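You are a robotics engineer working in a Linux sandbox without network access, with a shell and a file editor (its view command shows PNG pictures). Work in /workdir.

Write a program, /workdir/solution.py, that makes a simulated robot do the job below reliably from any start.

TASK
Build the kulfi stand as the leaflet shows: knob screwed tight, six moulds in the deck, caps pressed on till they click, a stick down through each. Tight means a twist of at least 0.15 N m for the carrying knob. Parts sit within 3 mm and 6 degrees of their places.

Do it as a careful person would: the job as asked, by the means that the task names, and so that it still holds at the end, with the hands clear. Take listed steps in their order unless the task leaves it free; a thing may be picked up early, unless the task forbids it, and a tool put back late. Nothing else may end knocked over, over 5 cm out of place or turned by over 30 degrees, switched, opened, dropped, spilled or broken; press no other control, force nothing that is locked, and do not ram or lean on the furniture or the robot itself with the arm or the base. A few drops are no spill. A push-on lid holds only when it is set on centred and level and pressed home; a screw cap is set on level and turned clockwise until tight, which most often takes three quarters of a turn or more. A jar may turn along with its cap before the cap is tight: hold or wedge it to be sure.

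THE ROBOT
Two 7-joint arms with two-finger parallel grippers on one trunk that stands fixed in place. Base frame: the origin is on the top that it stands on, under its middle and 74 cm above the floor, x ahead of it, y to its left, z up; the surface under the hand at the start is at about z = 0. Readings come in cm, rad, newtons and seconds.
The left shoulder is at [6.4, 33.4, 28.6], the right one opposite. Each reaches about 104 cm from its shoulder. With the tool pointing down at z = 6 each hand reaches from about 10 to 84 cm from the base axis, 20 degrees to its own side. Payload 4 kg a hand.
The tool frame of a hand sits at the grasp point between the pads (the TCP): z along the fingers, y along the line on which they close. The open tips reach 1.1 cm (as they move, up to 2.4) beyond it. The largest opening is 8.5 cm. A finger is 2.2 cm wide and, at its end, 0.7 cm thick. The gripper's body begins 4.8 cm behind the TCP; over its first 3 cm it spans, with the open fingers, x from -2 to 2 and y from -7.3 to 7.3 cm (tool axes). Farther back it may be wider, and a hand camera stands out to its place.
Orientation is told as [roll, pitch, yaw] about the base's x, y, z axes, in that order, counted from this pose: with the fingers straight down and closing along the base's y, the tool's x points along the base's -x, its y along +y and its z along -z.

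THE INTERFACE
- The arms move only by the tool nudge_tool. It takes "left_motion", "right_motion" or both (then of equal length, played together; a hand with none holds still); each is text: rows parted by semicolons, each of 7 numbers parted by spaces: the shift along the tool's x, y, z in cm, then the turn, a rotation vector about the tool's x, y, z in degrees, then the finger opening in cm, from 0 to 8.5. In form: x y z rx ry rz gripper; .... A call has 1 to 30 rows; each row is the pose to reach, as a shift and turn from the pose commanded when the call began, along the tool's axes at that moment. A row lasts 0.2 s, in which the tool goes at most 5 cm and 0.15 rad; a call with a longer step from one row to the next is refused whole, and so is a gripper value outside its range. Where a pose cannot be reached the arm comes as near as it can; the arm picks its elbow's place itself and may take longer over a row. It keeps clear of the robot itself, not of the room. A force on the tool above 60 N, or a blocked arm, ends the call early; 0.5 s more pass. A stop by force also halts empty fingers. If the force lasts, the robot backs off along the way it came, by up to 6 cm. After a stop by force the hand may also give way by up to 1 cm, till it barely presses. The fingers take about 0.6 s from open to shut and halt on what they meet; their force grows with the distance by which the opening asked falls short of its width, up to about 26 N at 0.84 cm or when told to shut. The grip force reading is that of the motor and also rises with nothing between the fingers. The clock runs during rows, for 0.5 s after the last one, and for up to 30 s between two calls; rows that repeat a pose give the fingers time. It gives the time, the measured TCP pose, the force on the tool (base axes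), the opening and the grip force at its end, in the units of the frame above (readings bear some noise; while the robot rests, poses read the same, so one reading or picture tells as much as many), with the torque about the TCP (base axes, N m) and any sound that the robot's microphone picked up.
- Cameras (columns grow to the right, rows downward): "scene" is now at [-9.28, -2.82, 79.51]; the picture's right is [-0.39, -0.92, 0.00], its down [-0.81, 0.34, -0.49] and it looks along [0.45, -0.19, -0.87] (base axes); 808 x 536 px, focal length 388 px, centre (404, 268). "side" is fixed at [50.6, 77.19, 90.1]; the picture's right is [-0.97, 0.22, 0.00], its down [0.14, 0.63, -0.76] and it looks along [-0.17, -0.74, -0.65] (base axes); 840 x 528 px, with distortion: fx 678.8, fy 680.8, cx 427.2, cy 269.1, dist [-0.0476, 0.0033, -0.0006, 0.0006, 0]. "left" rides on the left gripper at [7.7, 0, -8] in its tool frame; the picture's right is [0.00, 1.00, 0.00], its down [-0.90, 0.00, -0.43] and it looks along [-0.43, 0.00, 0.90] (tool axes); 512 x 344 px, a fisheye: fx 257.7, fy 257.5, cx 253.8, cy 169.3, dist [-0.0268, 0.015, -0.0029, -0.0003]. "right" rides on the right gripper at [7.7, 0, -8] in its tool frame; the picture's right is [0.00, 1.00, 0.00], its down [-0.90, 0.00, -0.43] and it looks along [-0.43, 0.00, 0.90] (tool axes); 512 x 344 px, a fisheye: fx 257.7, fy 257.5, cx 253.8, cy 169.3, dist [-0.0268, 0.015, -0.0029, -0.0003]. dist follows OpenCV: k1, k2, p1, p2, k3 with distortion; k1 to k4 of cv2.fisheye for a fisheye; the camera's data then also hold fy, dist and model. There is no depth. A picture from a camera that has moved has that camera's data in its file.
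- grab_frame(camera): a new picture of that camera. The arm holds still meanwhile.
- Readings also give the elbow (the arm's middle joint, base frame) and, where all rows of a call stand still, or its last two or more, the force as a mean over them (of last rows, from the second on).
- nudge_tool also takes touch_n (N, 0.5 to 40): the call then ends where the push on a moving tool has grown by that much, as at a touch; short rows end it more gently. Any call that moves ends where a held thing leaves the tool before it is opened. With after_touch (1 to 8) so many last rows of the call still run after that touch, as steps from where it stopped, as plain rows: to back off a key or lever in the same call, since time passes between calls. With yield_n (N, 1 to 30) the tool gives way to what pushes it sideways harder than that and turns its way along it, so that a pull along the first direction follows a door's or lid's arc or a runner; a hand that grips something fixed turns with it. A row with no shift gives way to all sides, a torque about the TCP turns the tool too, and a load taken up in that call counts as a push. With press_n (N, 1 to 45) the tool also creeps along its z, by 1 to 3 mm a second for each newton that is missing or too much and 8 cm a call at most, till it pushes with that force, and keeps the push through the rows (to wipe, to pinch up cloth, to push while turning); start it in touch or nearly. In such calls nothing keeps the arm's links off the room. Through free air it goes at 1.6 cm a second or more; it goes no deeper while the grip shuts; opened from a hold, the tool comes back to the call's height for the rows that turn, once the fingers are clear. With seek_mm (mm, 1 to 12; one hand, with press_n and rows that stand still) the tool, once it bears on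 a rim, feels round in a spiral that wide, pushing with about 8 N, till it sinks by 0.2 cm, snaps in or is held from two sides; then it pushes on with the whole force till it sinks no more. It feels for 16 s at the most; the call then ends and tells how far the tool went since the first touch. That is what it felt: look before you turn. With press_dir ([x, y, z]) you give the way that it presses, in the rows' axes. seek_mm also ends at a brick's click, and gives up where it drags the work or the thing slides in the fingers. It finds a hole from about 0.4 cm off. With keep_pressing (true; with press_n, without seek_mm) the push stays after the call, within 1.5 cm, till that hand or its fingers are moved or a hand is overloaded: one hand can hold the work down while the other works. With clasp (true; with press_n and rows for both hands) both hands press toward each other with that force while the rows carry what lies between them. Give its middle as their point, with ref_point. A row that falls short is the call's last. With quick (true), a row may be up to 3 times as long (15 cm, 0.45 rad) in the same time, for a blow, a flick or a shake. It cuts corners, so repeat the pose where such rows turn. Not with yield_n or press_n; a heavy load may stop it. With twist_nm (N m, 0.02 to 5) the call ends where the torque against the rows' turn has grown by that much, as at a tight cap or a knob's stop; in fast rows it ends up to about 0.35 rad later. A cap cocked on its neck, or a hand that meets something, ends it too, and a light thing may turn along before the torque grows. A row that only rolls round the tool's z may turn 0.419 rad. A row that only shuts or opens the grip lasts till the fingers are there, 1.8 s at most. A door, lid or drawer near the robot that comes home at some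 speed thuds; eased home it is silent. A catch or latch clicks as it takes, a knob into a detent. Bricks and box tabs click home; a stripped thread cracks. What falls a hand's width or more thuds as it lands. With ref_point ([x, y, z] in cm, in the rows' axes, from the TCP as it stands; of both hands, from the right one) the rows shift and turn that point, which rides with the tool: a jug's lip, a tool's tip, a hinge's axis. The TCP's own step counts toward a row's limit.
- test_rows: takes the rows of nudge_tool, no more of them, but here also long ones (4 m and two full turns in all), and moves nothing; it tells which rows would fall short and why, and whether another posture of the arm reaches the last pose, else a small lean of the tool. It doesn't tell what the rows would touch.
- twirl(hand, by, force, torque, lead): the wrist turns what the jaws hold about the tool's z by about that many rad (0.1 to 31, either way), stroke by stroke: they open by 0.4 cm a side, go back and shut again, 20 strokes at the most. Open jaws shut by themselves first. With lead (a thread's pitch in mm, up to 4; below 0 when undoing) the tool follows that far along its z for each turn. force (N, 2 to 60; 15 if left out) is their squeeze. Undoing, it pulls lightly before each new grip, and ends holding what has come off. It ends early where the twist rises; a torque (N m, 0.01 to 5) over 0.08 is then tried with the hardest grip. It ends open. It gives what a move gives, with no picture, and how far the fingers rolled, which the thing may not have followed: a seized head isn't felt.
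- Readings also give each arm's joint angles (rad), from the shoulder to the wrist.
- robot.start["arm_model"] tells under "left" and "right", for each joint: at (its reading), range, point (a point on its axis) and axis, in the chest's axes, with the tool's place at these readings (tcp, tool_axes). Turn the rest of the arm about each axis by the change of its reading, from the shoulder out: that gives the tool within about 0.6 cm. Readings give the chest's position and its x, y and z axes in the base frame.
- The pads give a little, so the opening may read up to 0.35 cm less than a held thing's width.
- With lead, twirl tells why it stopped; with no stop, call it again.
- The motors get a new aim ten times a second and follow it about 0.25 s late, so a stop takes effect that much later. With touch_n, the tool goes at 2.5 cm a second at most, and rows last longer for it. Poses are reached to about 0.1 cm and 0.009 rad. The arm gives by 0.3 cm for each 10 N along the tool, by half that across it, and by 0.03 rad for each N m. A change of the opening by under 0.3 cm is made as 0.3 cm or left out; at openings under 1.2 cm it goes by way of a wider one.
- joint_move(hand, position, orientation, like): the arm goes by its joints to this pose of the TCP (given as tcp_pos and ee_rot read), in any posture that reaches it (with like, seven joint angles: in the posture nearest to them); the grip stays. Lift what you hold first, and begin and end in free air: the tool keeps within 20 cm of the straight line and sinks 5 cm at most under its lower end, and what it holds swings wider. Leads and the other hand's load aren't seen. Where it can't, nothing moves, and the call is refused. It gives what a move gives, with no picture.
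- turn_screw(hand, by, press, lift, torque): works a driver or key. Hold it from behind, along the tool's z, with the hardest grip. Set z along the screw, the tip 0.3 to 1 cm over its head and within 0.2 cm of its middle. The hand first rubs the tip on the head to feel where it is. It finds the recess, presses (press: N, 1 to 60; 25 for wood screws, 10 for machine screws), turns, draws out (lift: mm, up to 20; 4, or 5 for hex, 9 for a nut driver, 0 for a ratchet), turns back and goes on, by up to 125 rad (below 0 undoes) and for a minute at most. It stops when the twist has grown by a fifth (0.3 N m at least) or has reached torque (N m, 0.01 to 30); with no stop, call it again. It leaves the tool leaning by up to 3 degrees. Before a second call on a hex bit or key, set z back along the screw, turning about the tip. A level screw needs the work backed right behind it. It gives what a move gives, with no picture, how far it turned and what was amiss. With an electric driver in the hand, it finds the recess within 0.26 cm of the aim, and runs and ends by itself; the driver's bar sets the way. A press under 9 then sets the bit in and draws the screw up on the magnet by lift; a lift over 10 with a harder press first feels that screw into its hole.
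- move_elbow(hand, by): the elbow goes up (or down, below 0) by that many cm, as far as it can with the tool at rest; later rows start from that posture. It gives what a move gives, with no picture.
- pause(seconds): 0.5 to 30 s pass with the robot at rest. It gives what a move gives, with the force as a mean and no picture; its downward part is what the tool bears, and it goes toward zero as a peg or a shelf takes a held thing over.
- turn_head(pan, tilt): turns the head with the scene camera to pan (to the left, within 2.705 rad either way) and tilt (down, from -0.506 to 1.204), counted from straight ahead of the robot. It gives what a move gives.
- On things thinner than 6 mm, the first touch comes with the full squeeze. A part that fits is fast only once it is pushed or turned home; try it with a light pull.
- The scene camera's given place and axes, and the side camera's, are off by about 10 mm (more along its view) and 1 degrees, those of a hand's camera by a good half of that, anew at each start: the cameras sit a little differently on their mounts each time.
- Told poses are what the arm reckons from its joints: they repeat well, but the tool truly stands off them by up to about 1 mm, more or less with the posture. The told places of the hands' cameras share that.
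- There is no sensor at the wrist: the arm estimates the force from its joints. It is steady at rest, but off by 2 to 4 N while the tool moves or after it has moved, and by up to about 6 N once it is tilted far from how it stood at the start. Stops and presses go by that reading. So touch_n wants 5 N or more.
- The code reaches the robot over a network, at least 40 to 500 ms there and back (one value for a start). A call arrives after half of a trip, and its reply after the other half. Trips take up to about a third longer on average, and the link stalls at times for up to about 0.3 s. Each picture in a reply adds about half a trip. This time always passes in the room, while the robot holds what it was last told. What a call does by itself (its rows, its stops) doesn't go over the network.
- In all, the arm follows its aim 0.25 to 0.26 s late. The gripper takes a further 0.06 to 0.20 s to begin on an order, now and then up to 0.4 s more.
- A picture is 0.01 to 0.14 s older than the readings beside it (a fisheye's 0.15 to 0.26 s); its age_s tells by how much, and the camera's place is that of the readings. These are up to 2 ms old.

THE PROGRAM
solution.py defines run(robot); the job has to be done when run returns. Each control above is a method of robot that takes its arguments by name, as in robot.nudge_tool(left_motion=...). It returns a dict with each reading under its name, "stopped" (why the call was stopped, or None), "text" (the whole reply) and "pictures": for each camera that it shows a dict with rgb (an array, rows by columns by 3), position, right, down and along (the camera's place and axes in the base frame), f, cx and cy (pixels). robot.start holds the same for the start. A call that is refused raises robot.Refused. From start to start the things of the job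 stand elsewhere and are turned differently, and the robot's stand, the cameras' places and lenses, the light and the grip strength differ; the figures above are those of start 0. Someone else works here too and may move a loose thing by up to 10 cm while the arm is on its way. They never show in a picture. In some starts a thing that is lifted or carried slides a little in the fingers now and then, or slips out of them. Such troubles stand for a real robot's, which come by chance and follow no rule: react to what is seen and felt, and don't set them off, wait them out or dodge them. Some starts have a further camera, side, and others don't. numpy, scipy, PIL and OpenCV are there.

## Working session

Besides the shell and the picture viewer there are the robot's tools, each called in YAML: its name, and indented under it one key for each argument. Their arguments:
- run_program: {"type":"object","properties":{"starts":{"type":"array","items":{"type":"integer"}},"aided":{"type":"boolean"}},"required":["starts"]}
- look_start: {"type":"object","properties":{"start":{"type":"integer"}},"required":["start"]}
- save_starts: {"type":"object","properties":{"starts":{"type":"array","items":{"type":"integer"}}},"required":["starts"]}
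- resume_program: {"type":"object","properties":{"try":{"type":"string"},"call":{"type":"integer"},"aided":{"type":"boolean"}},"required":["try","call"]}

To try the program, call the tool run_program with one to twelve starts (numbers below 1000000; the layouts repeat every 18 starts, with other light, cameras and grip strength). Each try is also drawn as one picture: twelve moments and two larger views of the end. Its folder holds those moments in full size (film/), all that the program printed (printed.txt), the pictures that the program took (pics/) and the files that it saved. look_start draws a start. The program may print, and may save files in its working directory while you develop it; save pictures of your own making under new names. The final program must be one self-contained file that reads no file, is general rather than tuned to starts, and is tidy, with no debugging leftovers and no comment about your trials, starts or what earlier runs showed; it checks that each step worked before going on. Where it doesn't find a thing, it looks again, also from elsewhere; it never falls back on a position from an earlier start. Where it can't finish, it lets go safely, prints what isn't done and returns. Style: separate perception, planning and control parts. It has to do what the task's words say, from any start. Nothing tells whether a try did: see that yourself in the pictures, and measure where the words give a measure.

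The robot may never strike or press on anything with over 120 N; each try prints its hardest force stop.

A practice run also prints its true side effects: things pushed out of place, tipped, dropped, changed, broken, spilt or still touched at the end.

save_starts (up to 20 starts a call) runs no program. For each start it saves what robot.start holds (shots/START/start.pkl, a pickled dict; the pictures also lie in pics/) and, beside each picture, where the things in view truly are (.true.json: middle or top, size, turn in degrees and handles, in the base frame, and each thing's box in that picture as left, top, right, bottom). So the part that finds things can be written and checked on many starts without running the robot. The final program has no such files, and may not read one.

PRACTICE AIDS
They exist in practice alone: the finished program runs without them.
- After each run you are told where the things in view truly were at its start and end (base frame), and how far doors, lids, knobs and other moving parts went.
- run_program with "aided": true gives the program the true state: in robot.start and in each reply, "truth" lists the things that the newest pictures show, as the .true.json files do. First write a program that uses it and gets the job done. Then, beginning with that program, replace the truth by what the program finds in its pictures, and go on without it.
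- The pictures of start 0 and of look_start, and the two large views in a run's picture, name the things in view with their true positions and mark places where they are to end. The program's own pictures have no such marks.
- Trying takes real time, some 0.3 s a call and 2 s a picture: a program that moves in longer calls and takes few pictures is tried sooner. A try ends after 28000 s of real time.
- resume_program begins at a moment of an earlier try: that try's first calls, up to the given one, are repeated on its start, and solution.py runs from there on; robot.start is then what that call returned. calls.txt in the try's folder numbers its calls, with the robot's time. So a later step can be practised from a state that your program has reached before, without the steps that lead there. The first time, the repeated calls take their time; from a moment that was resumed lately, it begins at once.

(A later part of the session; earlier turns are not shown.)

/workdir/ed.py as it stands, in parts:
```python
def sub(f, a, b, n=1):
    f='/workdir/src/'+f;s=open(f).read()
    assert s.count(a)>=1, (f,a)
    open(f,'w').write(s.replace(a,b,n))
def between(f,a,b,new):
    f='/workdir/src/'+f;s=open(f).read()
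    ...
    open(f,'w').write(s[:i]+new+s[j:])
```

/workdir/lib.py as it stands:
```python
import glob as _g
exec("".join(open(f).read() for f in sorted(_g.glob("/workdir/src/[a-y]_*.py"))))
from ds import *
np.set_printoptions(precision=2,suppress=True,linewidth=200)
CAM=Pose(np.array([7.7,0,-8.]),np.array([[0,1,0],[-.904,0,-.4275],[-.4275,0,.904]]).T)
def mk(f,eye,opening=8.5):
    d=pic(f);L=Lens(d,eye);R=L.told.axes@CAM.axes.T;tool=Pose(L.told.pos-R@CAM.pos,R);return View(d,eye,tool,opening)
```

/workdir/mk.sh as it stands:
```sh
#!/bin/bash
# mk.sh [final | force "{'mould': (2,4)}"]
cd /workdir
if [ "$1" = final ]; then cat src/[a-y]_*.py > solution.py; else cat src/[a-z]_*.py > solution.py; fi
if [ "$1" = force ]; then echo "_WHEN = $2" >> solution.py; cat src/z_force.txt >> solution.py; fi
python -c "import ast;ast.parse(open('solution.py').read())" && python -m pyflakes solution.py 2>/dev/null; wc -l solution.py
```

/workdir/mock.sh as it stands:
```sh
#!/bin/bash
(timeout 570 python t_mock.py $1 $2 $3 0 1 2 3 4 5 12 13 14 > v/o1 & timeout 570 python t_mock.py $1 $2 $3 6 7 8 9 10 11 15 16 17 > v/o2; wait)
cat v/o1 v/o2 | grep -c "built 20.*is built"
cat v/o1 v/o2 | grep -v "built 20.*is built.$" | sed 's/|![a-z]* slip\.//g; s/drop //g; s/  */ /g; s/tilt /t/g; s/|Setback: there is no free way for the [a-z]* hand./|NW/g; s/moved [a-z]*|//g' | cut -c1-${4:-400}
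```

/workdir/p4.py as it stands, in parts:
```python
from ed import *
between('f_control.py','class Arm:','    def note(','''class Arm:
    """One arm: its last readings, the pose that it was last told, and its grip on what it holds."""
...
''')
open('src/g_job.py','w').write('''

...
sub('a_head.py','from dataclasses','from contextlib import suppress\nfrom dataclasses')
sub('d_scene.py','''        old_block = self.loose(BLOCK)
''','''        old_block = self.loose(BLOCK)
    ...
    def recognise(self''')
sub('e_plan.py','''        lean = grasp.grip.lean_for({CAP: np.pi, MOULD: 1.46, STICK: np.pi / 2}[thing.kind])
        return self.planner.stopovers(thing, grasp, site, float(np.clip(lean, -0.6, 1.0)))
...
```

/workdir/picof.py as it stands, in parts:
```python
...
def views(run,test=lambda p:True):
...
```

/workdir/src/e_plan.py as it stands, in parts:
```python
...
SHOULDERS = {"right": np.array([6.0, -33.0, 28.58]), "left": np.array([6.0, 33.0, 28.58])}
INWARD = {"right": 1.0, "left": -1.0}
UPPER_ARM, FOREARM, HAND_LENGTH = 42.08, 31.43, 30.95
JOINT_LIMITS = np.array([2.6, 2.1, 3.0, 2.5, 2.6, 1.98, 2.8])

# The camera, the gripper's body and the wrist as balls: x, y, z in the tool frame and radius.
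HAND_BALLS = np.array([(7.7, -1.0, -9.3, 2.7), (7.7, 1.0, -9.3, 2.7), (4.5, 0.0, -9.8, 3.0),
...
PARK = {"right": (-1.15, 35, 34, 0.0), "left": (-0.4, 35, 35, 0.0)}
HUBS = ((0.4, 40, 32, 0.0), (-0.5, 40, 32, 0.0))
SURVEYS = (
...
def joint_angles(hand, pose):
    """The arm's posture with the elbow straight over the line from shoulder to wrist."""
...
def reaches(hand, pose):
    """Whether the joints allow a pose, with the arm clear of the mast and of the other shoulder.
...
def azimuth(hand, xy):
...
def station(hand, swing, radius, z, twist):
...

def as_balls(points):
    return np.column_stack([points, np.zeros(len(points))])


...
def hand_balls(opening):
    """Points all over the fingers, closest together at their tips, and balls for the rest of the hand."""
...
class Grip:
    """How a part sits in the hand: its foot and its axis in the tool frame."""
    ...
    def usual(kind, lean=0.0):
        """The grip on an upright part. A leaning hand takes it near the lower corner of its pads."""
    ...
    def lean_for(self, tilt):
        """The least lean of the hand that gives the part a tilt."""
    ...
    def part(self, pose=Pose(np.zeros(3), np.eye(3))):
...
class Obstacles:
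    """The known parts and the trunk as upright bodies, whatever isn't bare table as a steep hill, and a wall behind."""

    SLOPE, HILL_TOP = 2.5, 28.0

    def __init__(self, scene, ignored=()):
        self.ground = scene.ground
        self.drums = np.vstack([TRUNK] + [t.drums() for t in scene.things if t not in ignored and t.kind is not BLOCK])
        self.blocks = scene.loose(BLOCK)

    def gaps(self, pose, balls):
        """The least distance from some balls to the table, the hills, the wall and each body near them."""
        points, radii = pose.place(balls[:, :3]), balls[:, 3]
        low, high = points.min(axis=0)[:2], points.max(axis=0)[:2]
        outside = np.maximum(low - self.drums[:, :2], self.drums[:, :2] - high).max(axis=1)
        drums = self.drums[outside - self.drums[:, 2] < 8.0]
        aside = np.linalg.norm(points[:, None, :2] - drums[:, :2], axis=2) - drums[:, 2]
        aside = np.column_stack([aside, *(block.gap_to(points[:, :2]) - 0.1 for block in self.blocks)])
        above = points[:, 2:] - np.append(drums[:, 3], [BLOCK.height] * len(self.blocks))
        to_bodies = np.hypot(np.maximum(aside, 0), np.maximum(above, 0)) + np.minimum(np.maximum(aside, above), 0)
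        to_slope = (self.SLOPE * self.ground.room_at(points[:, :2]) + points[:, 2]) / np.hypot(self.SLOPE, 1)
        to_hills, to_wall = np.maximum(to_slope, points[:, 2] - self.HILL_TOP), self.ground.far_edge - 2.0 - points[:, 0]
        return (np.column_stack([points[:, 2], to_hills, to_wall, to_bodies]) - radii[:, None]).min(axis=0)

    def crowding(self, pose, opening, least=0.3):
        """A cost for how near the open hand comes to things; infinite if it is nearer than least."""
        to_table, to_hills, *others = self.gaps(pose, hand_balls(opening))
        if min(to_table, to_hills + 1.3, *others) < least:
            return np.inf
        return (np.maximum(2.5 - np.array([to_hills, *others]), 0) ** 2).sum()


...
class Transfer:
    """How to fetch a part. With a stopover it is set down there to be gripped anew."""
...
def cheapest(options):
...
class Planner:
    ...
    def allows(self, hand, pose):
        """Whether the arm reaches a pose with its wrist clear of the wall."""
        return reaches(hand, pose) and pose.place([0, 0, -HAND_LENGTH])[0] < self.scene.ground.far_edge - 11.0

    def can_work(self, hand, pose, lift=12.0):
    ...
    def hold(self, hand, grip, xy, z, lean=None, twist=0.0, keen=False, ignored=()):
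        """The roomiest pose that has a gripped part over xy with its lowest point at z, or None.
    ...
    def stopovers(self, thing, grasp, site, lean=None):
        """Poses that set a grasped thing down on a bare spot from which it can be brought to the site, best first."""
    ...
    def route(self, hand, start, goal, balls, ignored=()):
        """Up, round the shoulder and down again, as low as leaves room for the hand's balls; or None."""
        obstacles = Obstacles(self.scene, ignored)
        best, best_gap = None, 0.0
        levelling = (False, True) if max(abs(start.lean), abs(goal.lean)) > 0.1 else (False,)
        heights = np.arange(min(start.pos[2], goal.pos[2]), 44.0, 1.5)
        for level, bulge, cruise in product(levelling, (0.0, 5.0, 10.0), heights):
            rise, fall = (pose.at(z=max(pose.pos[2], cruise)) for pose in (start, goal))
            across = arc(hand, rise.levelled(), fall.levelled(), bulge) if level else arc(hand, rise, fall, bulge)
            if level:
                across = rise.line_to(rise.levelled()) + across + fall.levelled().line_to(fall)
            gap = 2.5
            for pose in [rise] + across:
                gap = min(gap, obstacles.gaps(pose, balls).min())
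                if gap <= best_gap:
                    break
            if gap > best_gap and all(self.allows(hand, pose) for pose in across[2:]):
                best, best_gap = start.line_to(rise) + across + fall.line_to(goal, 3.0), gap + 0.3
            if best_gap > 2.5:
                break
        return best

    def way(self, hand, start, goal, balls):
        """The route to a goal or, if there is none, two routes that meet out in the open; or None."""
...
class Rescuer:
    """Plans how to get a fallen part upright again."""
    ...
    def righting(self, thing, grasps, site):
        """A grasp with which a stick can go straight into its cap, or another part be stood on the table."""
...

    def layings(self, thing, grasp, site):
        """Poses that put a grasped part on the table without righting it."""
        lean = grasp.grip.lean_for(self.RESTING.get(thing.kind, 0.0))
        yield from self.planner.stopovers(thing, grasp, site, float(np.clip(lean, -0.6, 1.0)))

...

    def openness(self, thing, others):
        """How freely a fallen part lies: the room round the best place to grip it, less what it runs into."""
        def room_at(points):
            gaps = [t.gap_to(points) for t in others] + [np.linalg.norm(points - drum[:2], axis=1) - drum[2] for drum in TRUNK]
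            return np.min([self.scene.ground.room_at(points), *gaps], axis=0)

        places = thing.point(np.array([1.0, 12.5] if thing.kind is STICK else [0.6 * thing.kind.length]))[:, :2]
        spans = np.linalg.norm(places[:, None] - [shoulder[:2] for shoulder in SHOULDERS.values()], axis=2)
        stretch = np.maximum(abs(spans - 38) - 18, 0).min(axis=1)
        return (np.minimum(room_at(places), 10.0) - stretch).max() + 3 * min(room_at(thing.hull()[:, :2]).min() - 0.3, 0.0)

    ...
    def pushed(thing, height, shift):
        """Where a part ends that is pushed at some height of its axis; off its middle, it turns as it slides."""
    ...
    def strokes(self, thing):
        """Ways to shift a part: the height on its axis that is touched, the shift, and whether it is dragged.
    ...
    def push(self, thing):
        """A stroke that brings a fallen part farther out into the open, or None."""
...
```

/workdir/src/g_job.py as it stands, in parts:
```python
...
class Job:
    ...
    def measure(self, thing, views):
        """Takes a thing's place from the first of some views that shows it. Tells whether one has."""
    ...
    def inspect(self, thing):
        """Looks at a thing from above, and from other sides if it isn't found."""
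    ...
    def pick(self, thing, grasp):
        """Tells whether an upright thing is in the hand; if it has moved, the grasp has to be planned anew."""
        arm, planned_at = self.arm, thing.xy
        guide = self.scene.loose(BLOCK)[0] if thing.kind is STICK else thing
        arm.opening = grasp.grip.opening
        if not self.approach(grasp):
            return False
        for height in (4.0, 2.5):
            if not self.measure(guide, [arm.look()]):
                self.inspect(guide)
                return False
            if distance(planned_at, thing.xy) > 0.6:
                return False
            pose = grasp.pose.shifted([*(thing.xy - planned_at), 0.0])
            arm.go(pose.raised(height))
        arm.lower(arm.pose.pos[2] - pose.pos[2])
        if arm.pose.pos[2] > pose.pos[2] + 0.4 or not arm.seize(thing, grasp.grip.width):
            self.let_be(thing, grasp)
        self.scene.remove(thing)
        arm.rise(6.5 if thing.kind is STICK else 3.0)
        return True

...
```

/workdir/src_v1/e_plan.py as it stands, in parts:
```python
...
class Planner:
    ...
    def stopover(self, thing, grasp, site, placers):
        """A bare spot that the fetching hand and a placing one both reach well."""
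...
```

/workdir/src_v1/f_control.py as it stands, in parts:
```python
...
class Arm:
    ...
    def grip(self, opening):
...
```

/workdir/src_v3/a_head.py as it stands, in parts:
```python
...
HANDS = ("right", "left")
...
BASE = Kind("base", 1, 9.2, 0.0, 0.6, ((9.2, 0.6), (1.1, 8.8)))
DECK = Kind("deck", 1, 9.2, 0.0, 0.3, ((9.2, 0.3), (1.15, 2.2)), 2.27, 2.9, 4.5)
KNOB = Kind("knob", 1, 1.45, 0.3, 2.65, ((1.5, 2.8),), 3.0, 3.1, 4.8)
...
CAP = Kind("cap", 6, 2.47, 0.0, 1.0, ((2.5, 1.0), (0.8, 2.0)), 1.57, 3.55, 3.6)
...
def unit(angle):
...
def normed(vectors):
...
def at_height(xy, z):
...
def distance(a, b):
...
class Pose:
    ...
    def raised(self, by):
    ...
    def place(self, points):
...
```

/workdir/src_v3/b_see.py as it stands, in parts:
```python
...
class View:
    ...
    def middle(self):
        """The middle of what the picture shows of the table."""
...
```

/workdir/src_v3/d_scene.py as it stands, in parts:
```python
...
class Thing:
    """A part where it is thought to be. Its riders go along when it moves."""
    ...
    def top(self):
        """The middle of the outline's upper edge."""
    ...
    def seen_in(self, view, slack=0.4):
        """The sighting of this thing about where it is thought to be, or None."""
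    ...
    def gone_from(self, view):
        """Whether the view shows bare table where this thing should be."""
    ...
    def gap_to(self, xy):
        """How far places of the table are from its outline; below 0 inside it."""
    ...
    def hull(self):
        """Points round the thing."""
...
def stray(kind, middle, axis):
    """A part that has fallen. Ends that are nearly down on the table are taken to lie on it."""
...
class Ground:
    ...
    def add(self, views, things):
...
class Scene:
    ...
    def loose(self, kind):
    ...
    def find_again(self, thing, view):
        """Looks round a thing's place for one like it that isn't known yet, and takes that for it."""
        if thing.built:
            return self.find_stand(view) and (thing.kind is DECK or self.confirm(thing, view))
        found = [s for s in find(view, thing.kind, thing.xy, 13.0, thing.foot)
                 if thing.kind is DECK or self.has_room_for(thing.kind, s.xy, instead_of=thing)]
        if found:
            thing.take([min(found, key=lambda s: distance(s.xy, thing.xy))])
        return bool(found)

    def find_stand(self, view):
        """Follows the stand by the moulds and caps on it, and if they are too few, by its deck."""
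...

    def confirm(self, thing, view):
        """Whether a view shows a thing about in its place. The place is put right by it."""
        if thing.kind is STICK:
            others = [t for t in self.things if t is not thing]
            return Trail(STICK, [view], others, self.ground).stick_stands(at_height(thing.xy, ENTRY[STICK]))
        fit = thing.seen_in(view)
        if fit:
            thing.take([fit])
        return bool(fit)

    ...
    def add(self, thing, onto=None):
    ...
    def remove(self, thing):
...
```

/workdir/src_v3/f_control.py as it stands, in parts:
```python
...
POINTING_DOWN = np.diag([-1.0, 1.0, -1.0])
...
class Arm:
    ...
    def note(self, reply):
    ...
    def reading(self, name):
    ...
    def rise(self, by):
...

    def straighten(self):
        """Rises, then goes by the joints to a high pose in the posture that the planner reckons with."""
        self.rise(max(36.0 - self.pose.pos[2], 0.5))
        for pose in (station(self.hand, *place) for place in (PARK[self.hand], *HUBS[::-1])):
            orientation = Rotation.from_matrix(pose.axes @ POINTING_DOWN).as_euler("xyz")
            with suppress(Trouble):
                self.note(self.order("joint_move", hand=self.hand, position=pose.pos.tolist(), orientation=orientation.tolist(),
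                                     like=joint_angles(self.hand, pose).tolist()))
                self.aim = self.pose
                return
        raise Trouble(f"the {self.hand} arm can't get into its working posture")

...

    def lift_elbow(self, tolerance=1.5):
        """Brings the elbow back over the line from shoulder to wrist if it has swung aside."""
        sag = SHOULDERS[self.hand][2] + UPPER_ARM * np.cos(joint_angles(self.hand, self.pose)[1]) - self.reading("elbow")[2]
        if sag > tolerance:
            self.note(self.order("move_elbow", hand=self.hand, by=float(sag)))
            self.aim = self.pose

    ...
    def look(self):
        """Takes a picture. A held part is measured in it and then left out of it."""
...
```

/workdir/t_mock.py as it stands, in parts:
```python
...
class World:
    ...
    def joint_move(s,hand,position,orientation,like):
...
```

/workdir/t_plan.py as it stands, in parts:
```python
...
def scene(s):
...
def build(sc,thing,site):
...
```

```bash
cd /workdir; cat > e5.py <<'E'
from ed import *
# goal has to be clear; forearm over hills
sub('e_plan.py','''def as_balls(points):''','''def forearm(hand, pose):
    """Points from near the wrist to the elbow."""
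    swing, lift = joint_angles(hand, pose)[:2]
    elbow = SHOULDERS[hand] + UPPER_ARM * at_height(np.sin(lift) * unit(INWARD[hand] * swing), np.cos(lift))
    return np.linspace(pose.place([0, 0, -HAND_LENGTH]), elbow, 7)[1:]


def to_hills(ground, points):
    """How far points are from whatever isn't bare table, taken as a steep hill with a flat top."""
    to_slope = (HILL_SLOPE * ground.room_at(points[:, :2]) + points[:, 2]) / np.hypot(HILL_SLOPE, 1)
    return np.maximum(to_slope, points[:, 2] - HILL_TOP)


def as_balls(points):''')
sub('e_plan.py','''JOINT_LIMITS = np.array([2.6, 2.1, 3.0, 2.5, 2.6, 1.98, 2.8])
''','''JOINT_LIMITS = np.array([2.6, 2.1, 3.0, 2.5, 2.6, 1.98, 2.8])
HILL_SLOPE, HILL_TOP = 2.5, 28.0
''')
sub('e_plan.py','''    """The known parts and the trunk as upright bodies, whatever isn't bare table as a steep hill, and a wall behind."""

    SLOPE, HILL_TOP = 2.5, 28.0
''','''    """The known parts and the trunk as upright bodies, whatever isn't bare table as hills, and a wall behind."""
''')
between('e_plan.py','        to_slope = (self.SLOPE','    def crowding','''        to_wall = self.ground.far_edge - 2.0 - points[:, 0]
        return (np.column_stack([points[:, 2], to_hills(self.ground, points), to_wall, to_bodies]) - radii[:, None]).min(axis=0)

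''')
sub('e_plan.py','''        to_table, to_hills, *others = self.gaps(pose, hand_balls(opening))
        if min(to_table, to_hills + 1.3, *others) < least:
            return np.inf
        return (np.maximum(2.5 - np.array([to_hills, *others]), 0) ** 2).sum()''','''        table, hills, *others = self.gaps(pose, hand_balls(opening))
        if min(table, hills + 1.3, *others) < least:
            return np.inf
        return (np.maximum(2.5 - np.array([hills, *others]), 0) ** 2).sum()''')
sub('e_plan.py','''        """Whether the arm reaches a pose with its wrist clear of the wall."""
        return reaches(hand, pose) and pose.place([0, 0, -HAND_LENGTH])[0] < self.scene.ground.far_edge - 11.0
''','''        """Whether the arm reaches a pose with its wrist clear of the wall and its forearm clear of the hills."""
        ground, wrist = self.scene.ground, pose.place([0, 0, -HAND_LENGTH])
        return reaches(hand, pose) and wrist[0] < ground.far_edge - 11.0 \\
            and (wrist[2] > HILL_TOP + 3.0 or to_hills(ground, forearm(hand, pose)).min() > 6.0)
''')
sub('e_plan.py','''        obstacles = Obstacles(self.scene, ignored)
        best, best_gap = None, 0.0
''','''        obstacles = Obstacles(self.scene, ignored)
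        if obstacles.gaps(goal, balls).min() < 0.0:
            return None
        best, best_gap = None, 0.0
''')
# straighten
between('f_control.py','    def straighten(self):','    def lift_elbow','''    def joint_move(self, pose, like):
        """Goes to a pose in the posture nearest to some joint angles. Tells whether there was a way."""
        orientation = Rotation.from_matrix(pose.axes @ POINTING_DOWN).as_euler("xyz")
        try:
            self.note(self.robot.joint_move(hand=self.hand, position=pose.pos.tolist(), orientation=orientation.tolist(),
                                            like=like.tolist()))
        except self.robot.Refused:
            return False
        self.aim = self.pose
        return True

    def straighten(self):
        """Rises, then goes by the joints to a high pose in the posture that the planner reckons with."""
        self.rise(max(36.0 - self.pose.pos[2], 0.5))
        poses = [station(self.hand, *place) for place in (PARK[self.hand], *HUBS[::-1])]
        for _ in range(2):
            if any(self.joint_move(pose, joint_angles(self.hand, pose)) for pose in poses):
                return
            self.unwind()

    def unwind(self):
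        """Sets the upper arm straight up, where the first and third joints can turn back against each other."""
        pose = station(self.hand, *UPRIGHT)
        for swing in np.linspace(azimuth(self.hand, self.pose.pos) * INWARD[self.hand], UPRIGHT[0], 3):
            self.joint_move(station(self.hand, swing, *UPRIGHT[1:]), self.reading("joint angles"))
        for like in np.linspace(self.reading("joint angles"), joint_angles(self.hand, pose), 9)[1:]:
            self.joint_move(pose, like)

    def is_twisted(self):
        """Whether the arm has got into another posture than the planner reckons with."""
        errors = abs(self.reading("joint angles") - joint_angles(self.hand, self.pose))
        return errors.max() > 2.0 or errors[2] > 1.6

''')
sub('e_plan.py','''HUBS = (''','''UPRIGHT = (0.0, 31, 36, 0.0)
HUBS = (''')
# pick: second look
sub('g_job.py','''        for height in (4.0, 2.5):
            if not self.measure(guide, [arm.look()]):
                self.inspect(guide)
                return False
''','''        for height in (4.0, 2.5):
            view = arm.look()
            if not self.measure(guide, [view]) and (height > 3.0 or guide.gone_from(view)):
                self.inspect(guide)
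                return False
''')
# laying
between('e_plan.py','    def layings(self','    def openness','''    def laying_lean(self, grip):
        """The lean of the hand at which a gripped part would rest on the table, and the nearest that can be had."""
        lean = grip.lean_for(self.RESTING.get(grip.kind, 0.0))
        return lean, float(np.clip(lean, -0.6, 1.1))

    def layings(self, thing, grasp, site):
        """Poses that put a grasped part on the table without righting it."""
        return self.planner.stopovers(thing, grasp, site, self.laying_lean(grasp.grip)[1])

    def plan(self, thing, site):
        """Rights the part if that can be done from where it lies; if not, lays it where it can. None if neither works."""
        grasps = self.grasps(thing)
        if plan := self.righting(thing, grasps, site):
            return plan
        for grasp in sorted(grasps, key=lambda grasp: grasp.cost + 10 * np.ptp(self.laying_lean(grasp.grip)))[:4]:
            for down in islice(self.layings(thing, grasp, site), 0, None, 3):
                laid = grasp.grip.part(down.pose.raised(-0.5))
                if self.righting(laid, self.grasps(laid, [thing]), site):
                    return Transfer(grasp.cost, thing, grasp, down)
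        return None

''')
E
python e5.py; ./mk.sh; cat > t_q.py <<'E'
from t_plan import *
for s,mid,ax in ((14,[50.48,-40.85,1.45],[0,0,-1.]),(16,[30.9,-21.38,1.5],[.26,-.97,0]),(10,[45.93,-39.76,1.45],[0,0,-1.]),(2,[35.46,-7.2,1.5],[.5,.87,0])):
    sc=scene(s);P=Planner(sc);R=Rescuer(P);base=sc.loose(BASE)[0]
    t=sc.loose(DECK)[0];sc.remove(t);build(sc,t,base.xy);base.built=True;sc.remove(sc.loose(KNOB)[0])
    th=sc.add(stray(KNOB,np.array(mid),normed(np.array(ax))))
    p=R.plan(th,base.xy);others=[t for t in sc.things if t is not th]
    print(s,base.xy,len(R.grasps(th)),p and (p.grasp.hand,round(p.grasp.pose.lean,2),p.stopover.pose.pos,p.stopover.pose.lean),sorted((round(float(t.gap_to(th.middle[:2])),1),t.kind.name) for t in others)[:5],'room',sc.ground.room_at(th.middle[None,:2]),'open',R.openness(th,others))
    if not p:
        u=R.push(th);print(u and (u.shift,u.drag))
        S=R.strokes(th);print(sorted([(round(R.openness(R.pushed(th,h,sh),others),1),round(h,1),sh.round(1).tolist(),d) for h,sh,d in S])[::-1][:8])
E
python t_q.py
```

```text
2346 solution.py
14 [ 41.13 -25.06] 56 ('right', -0.5, array([44.23, -6.18,  2.87]), 1.0707963267948968) [(5.9, 'block'), (7.9, 'stick'), (9.2, 'base'), (9.2, 'deck'), (10.2, 'stick')] room [5.02] open 5.02000000000001
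16 [ 41.26 -14.27] 0 None [(3.4, 'base'), (3.4, 'deck'), (6.5, 'cap'), (13.5, 'mould'), (15.1, 'mould')] room [22.95] open 3.4606567580045997
None
[(np.float64(8.4), np.float64(1.4), [-6.8, 1.5, 0.0], False), (np.float64(7.7), np.float64(1.4), [-6.8, -1.8, 0.0], False), (np.float64(6.3), np.float64(1.4), [-3.4, -0.9, 0.0], False), (np.float64(6.0), np.float64(1.4), [-3.4, 0.7, 0.0], False), (np.float64(4.7), np.float64(1.4), [-2.6, -2.3, 0.0], False), (np.float64(4.7), np.float64(1.4), [-5.2, -4.7, 0.0], False), (np.float64(3.9), 2.8, [-2.6, 9.7, 0.0], False), (np.float64(3.9), 0.7, [-2.6, 9.7, 0.0], True)]
10 [ 39.71 -54.12] 58 ('right', -0.5, array([ 45.37, -35.94,   2.87]), 1.0707963267948966) [(6.5, 'base'), (6.5, 'deck'), (10.7, 'mould'), (20.2, 'mould'), (22.4, 'mould')] room [8.57] open 6.454824479865071
2 [42.04  0.87] 0 None [(1.2, 'base'), (1.2, 'deck'), (9.4, 'block'), (10.3, 'cap'), (12.2, 'stick')] room [21.04] open -0.9454412752474768
(array([-3.49, -6.07,  0.  ]), True)
[(np.float64(5.6), np.float64(1.4), [-7.0, 0.4, 0.0], False), (np.float64(4.7), 2.8, [-3.5, -6.1, 0.0], False), (np.float64(4.7), 0.7, [-3.5, -6.1, 0.0], True), (np.float64(4.4), 2.8, [-1.7, -3.0, 0.0], False), (np.float64(4.4), 0.7, [-1.7, -3.0, 0.0], True), (np.float64(4.0), np.float64(1.4), [-6.1, 3.5, 0.0], False), (np.float64(3.3), np.float64(1.4), [-3.5, 0.2, 0.0], False), (np.float64(3.0), 2.8, [-5.0, -8.7, 0.0], False)]
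```

```bash
cd /workdir; cat > e5.py <<'E'
from ed import *
sub('e_plan.py','''                    return Transfer(grasp.cost, thing, grasp, down)
        return None

    def openness''','''                    return Transfer(grasp.cost, thing, grasp, down)
        return self.shifting(thing, site) if thing.kind is KNOB else None

    def shifting(self, knob, site):
        """The knob is as long as it is wide, so however it lies it can be carried into the open like an upright one."""
        low = knob.hull()[:, 2].min()
        grasp = cheapest(self.planner.hold(hand, Grip.usual(KNOB, lean), knob.middle[:2], low, ignored=[knob])
                         for hand, lean in product(HANDS, (0.0, *Planner.LEANS)))
        downs = self.planner.stopovers(knob, grasp, site) if grasp else ()
        return next((Transfer(grasp.cost, knob, grasp, down) for down in downs if distance(down.pose.pos, knob.xy) > 4.0), None)

    def openness''')
sub('d_scene.py','''            return self.find_stand(view) and (thing.kind is DECK or self.confirm(thing, view))''','''            return self.find_stand(view) and (thing.kind is DECK or self.confirm(thing, view, 0.8))''')
sub('d_scene.py','''    def confirm(self, thing, view):''','''    def confirm(self, thing, view, slack=0.4):''')
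sub('d_scene.py','''        fit = thing.seen_in(view)
        if fit:''','''        fit = thing.seen_in(view, slack)
        if fit:''')
E
python e5.py; ./mk.sh; python t_q.py; grep -n "# \(track\|plan\|push\)" runs/019_start11/log.txt | tail -6 | cut -c1-200; cat > t_q2.py <<'E'
from lib import *
from picof import views
for p,v in views('019_start4',lambda p:p['call']==692):
    t=Thing(CAP,np.array([35.42,-32.48]),foot=8.3);f=t.seen_in(v,.8);print(f and f.xy)
E
python t_q2.py
```

```text
2354 solution.py
14 [ 41.13 -25.06] 56 ('right', -0.5, array([44.23, -6.18,  2.87]), 1.0707963267948968) [(5.9, 'block'), (7.9, 'stick'), (9.2, 'base'), (9.2, 'deck'), (10.2, 'stick')] room [5.02] open 5.02000000000001
16 [ 41.26 -14.27] 0 ('right', 0.0, array([42. ,  5. ,  3.1]), 0.0) [(3.4, 'base'), (3.4, 'deck'), (6.5, 'cap'), (13.5, 'mould'), (15.1, 'mould')] room [22.95] open 3.4606567580045997
10 [ 39.71 -54.12] 58 ('right', -0.5, array([ 45.37, -35.94,   2.87]), 1.0707963267948966) [(6.5, 'base'), (6.5, 'deck'), (10.7, 'mould'), (20.2, 'mould'), (22.4, 'mould')] room [8.57] open 6.454824479865071
2 [42.04  0.87] 0 None [(1.2, 'base'), (1.2, 'deck'), (9.4, 'block'), (10.3, 'cap'), (12.2, 'stick')] room [21.04] open -0.9454412752474768
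(array([-3.49, -6.07,  0.  ]), True)
[(np.float64(5.6), np.float64(1.4), [-7.0, 0.4, 0.0], False), (np.float64(4.7), 2.8, [-3.5, -6.1, 0.0], False), (np.float64(4.7), 0.7, [-3.5, -6.1, 0.0], True), (np.float64(4.4), 2.8, [-1.7, -3.0, 0.0], False), (np.float64(4.4), 0.7, [-1.7, -3.0, 0.0], True), (np.float64(4.0), np.float64(1.4), [-6.1, 3.5, 0.0], False), (np.float64(3.3), np.float64(1.4), [-3.5, 0.2, 0.0], False), (np.float64(3.0), 2.8, [-5.0, -8.7, 0.0], False)]
1225:   # track stick mid [49.92, -31.81, 0.3] axis [-0.4, 0.92, 0.0] astray
1226:   # plan NONE
1227:   # push stick mid [49.92, -31.81, 0.3] axis [-0.4, 0.92, 0.0] astray right from [52.34, -37.35, 2.97] lean 0.00 by [3.99, -9.17, 0.0] DRAG
1248:   # track stick mid [52.88, -34.88, 0.3] axis [0.29, 0.96, 0.0] astray
1249:   # plan NONE
1250:   # push NONE
[ 34.63 -32.33]
```

```bash
cd /workdir; grep -n "joint_move" t_mock.py | head -3; time ./mock.sh 0.03 0.03 5 300
```

```text
24:    def joint_move(s,hand,position,orientation,like):
17
1 built 7 calls 466 23s mould [33.6 -8.4 1.7] t1.5|Stopped: the same step fails again and again. Not fitted: 1 x mould, 6 x cap, 6 x stick. HIT19 [29. -9. 5.] -1.8 None fetch>push>rise HIT19 [29. -9. 5.] -1.8 None fetch>push>rise
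11 built 20 calls 421 9s mould [ 21.6 -13. 1.7] t1.5|The kulfi stand is built. HIT8 [ 20. -15. 3.] -0.2 mould fetch>pick_fallen>seize>set_fingers
16 built 20 calls 422 8s stick [ 26.7 -16.1 0.3] t1.6|!block wasn't where it had been.|The kulfi stand is built. HIT5 [ 35. -32. 12.] -0.2 cap insert>sight>measure>views_from>follow
real	2m4.040s
user	3m27.387s
sys	0m0.515s
```

```bash
cd /workdir; rm -rf src_v4; cp -r src src_v4; ./mk.sh
```

```text
2354 solution.py
```

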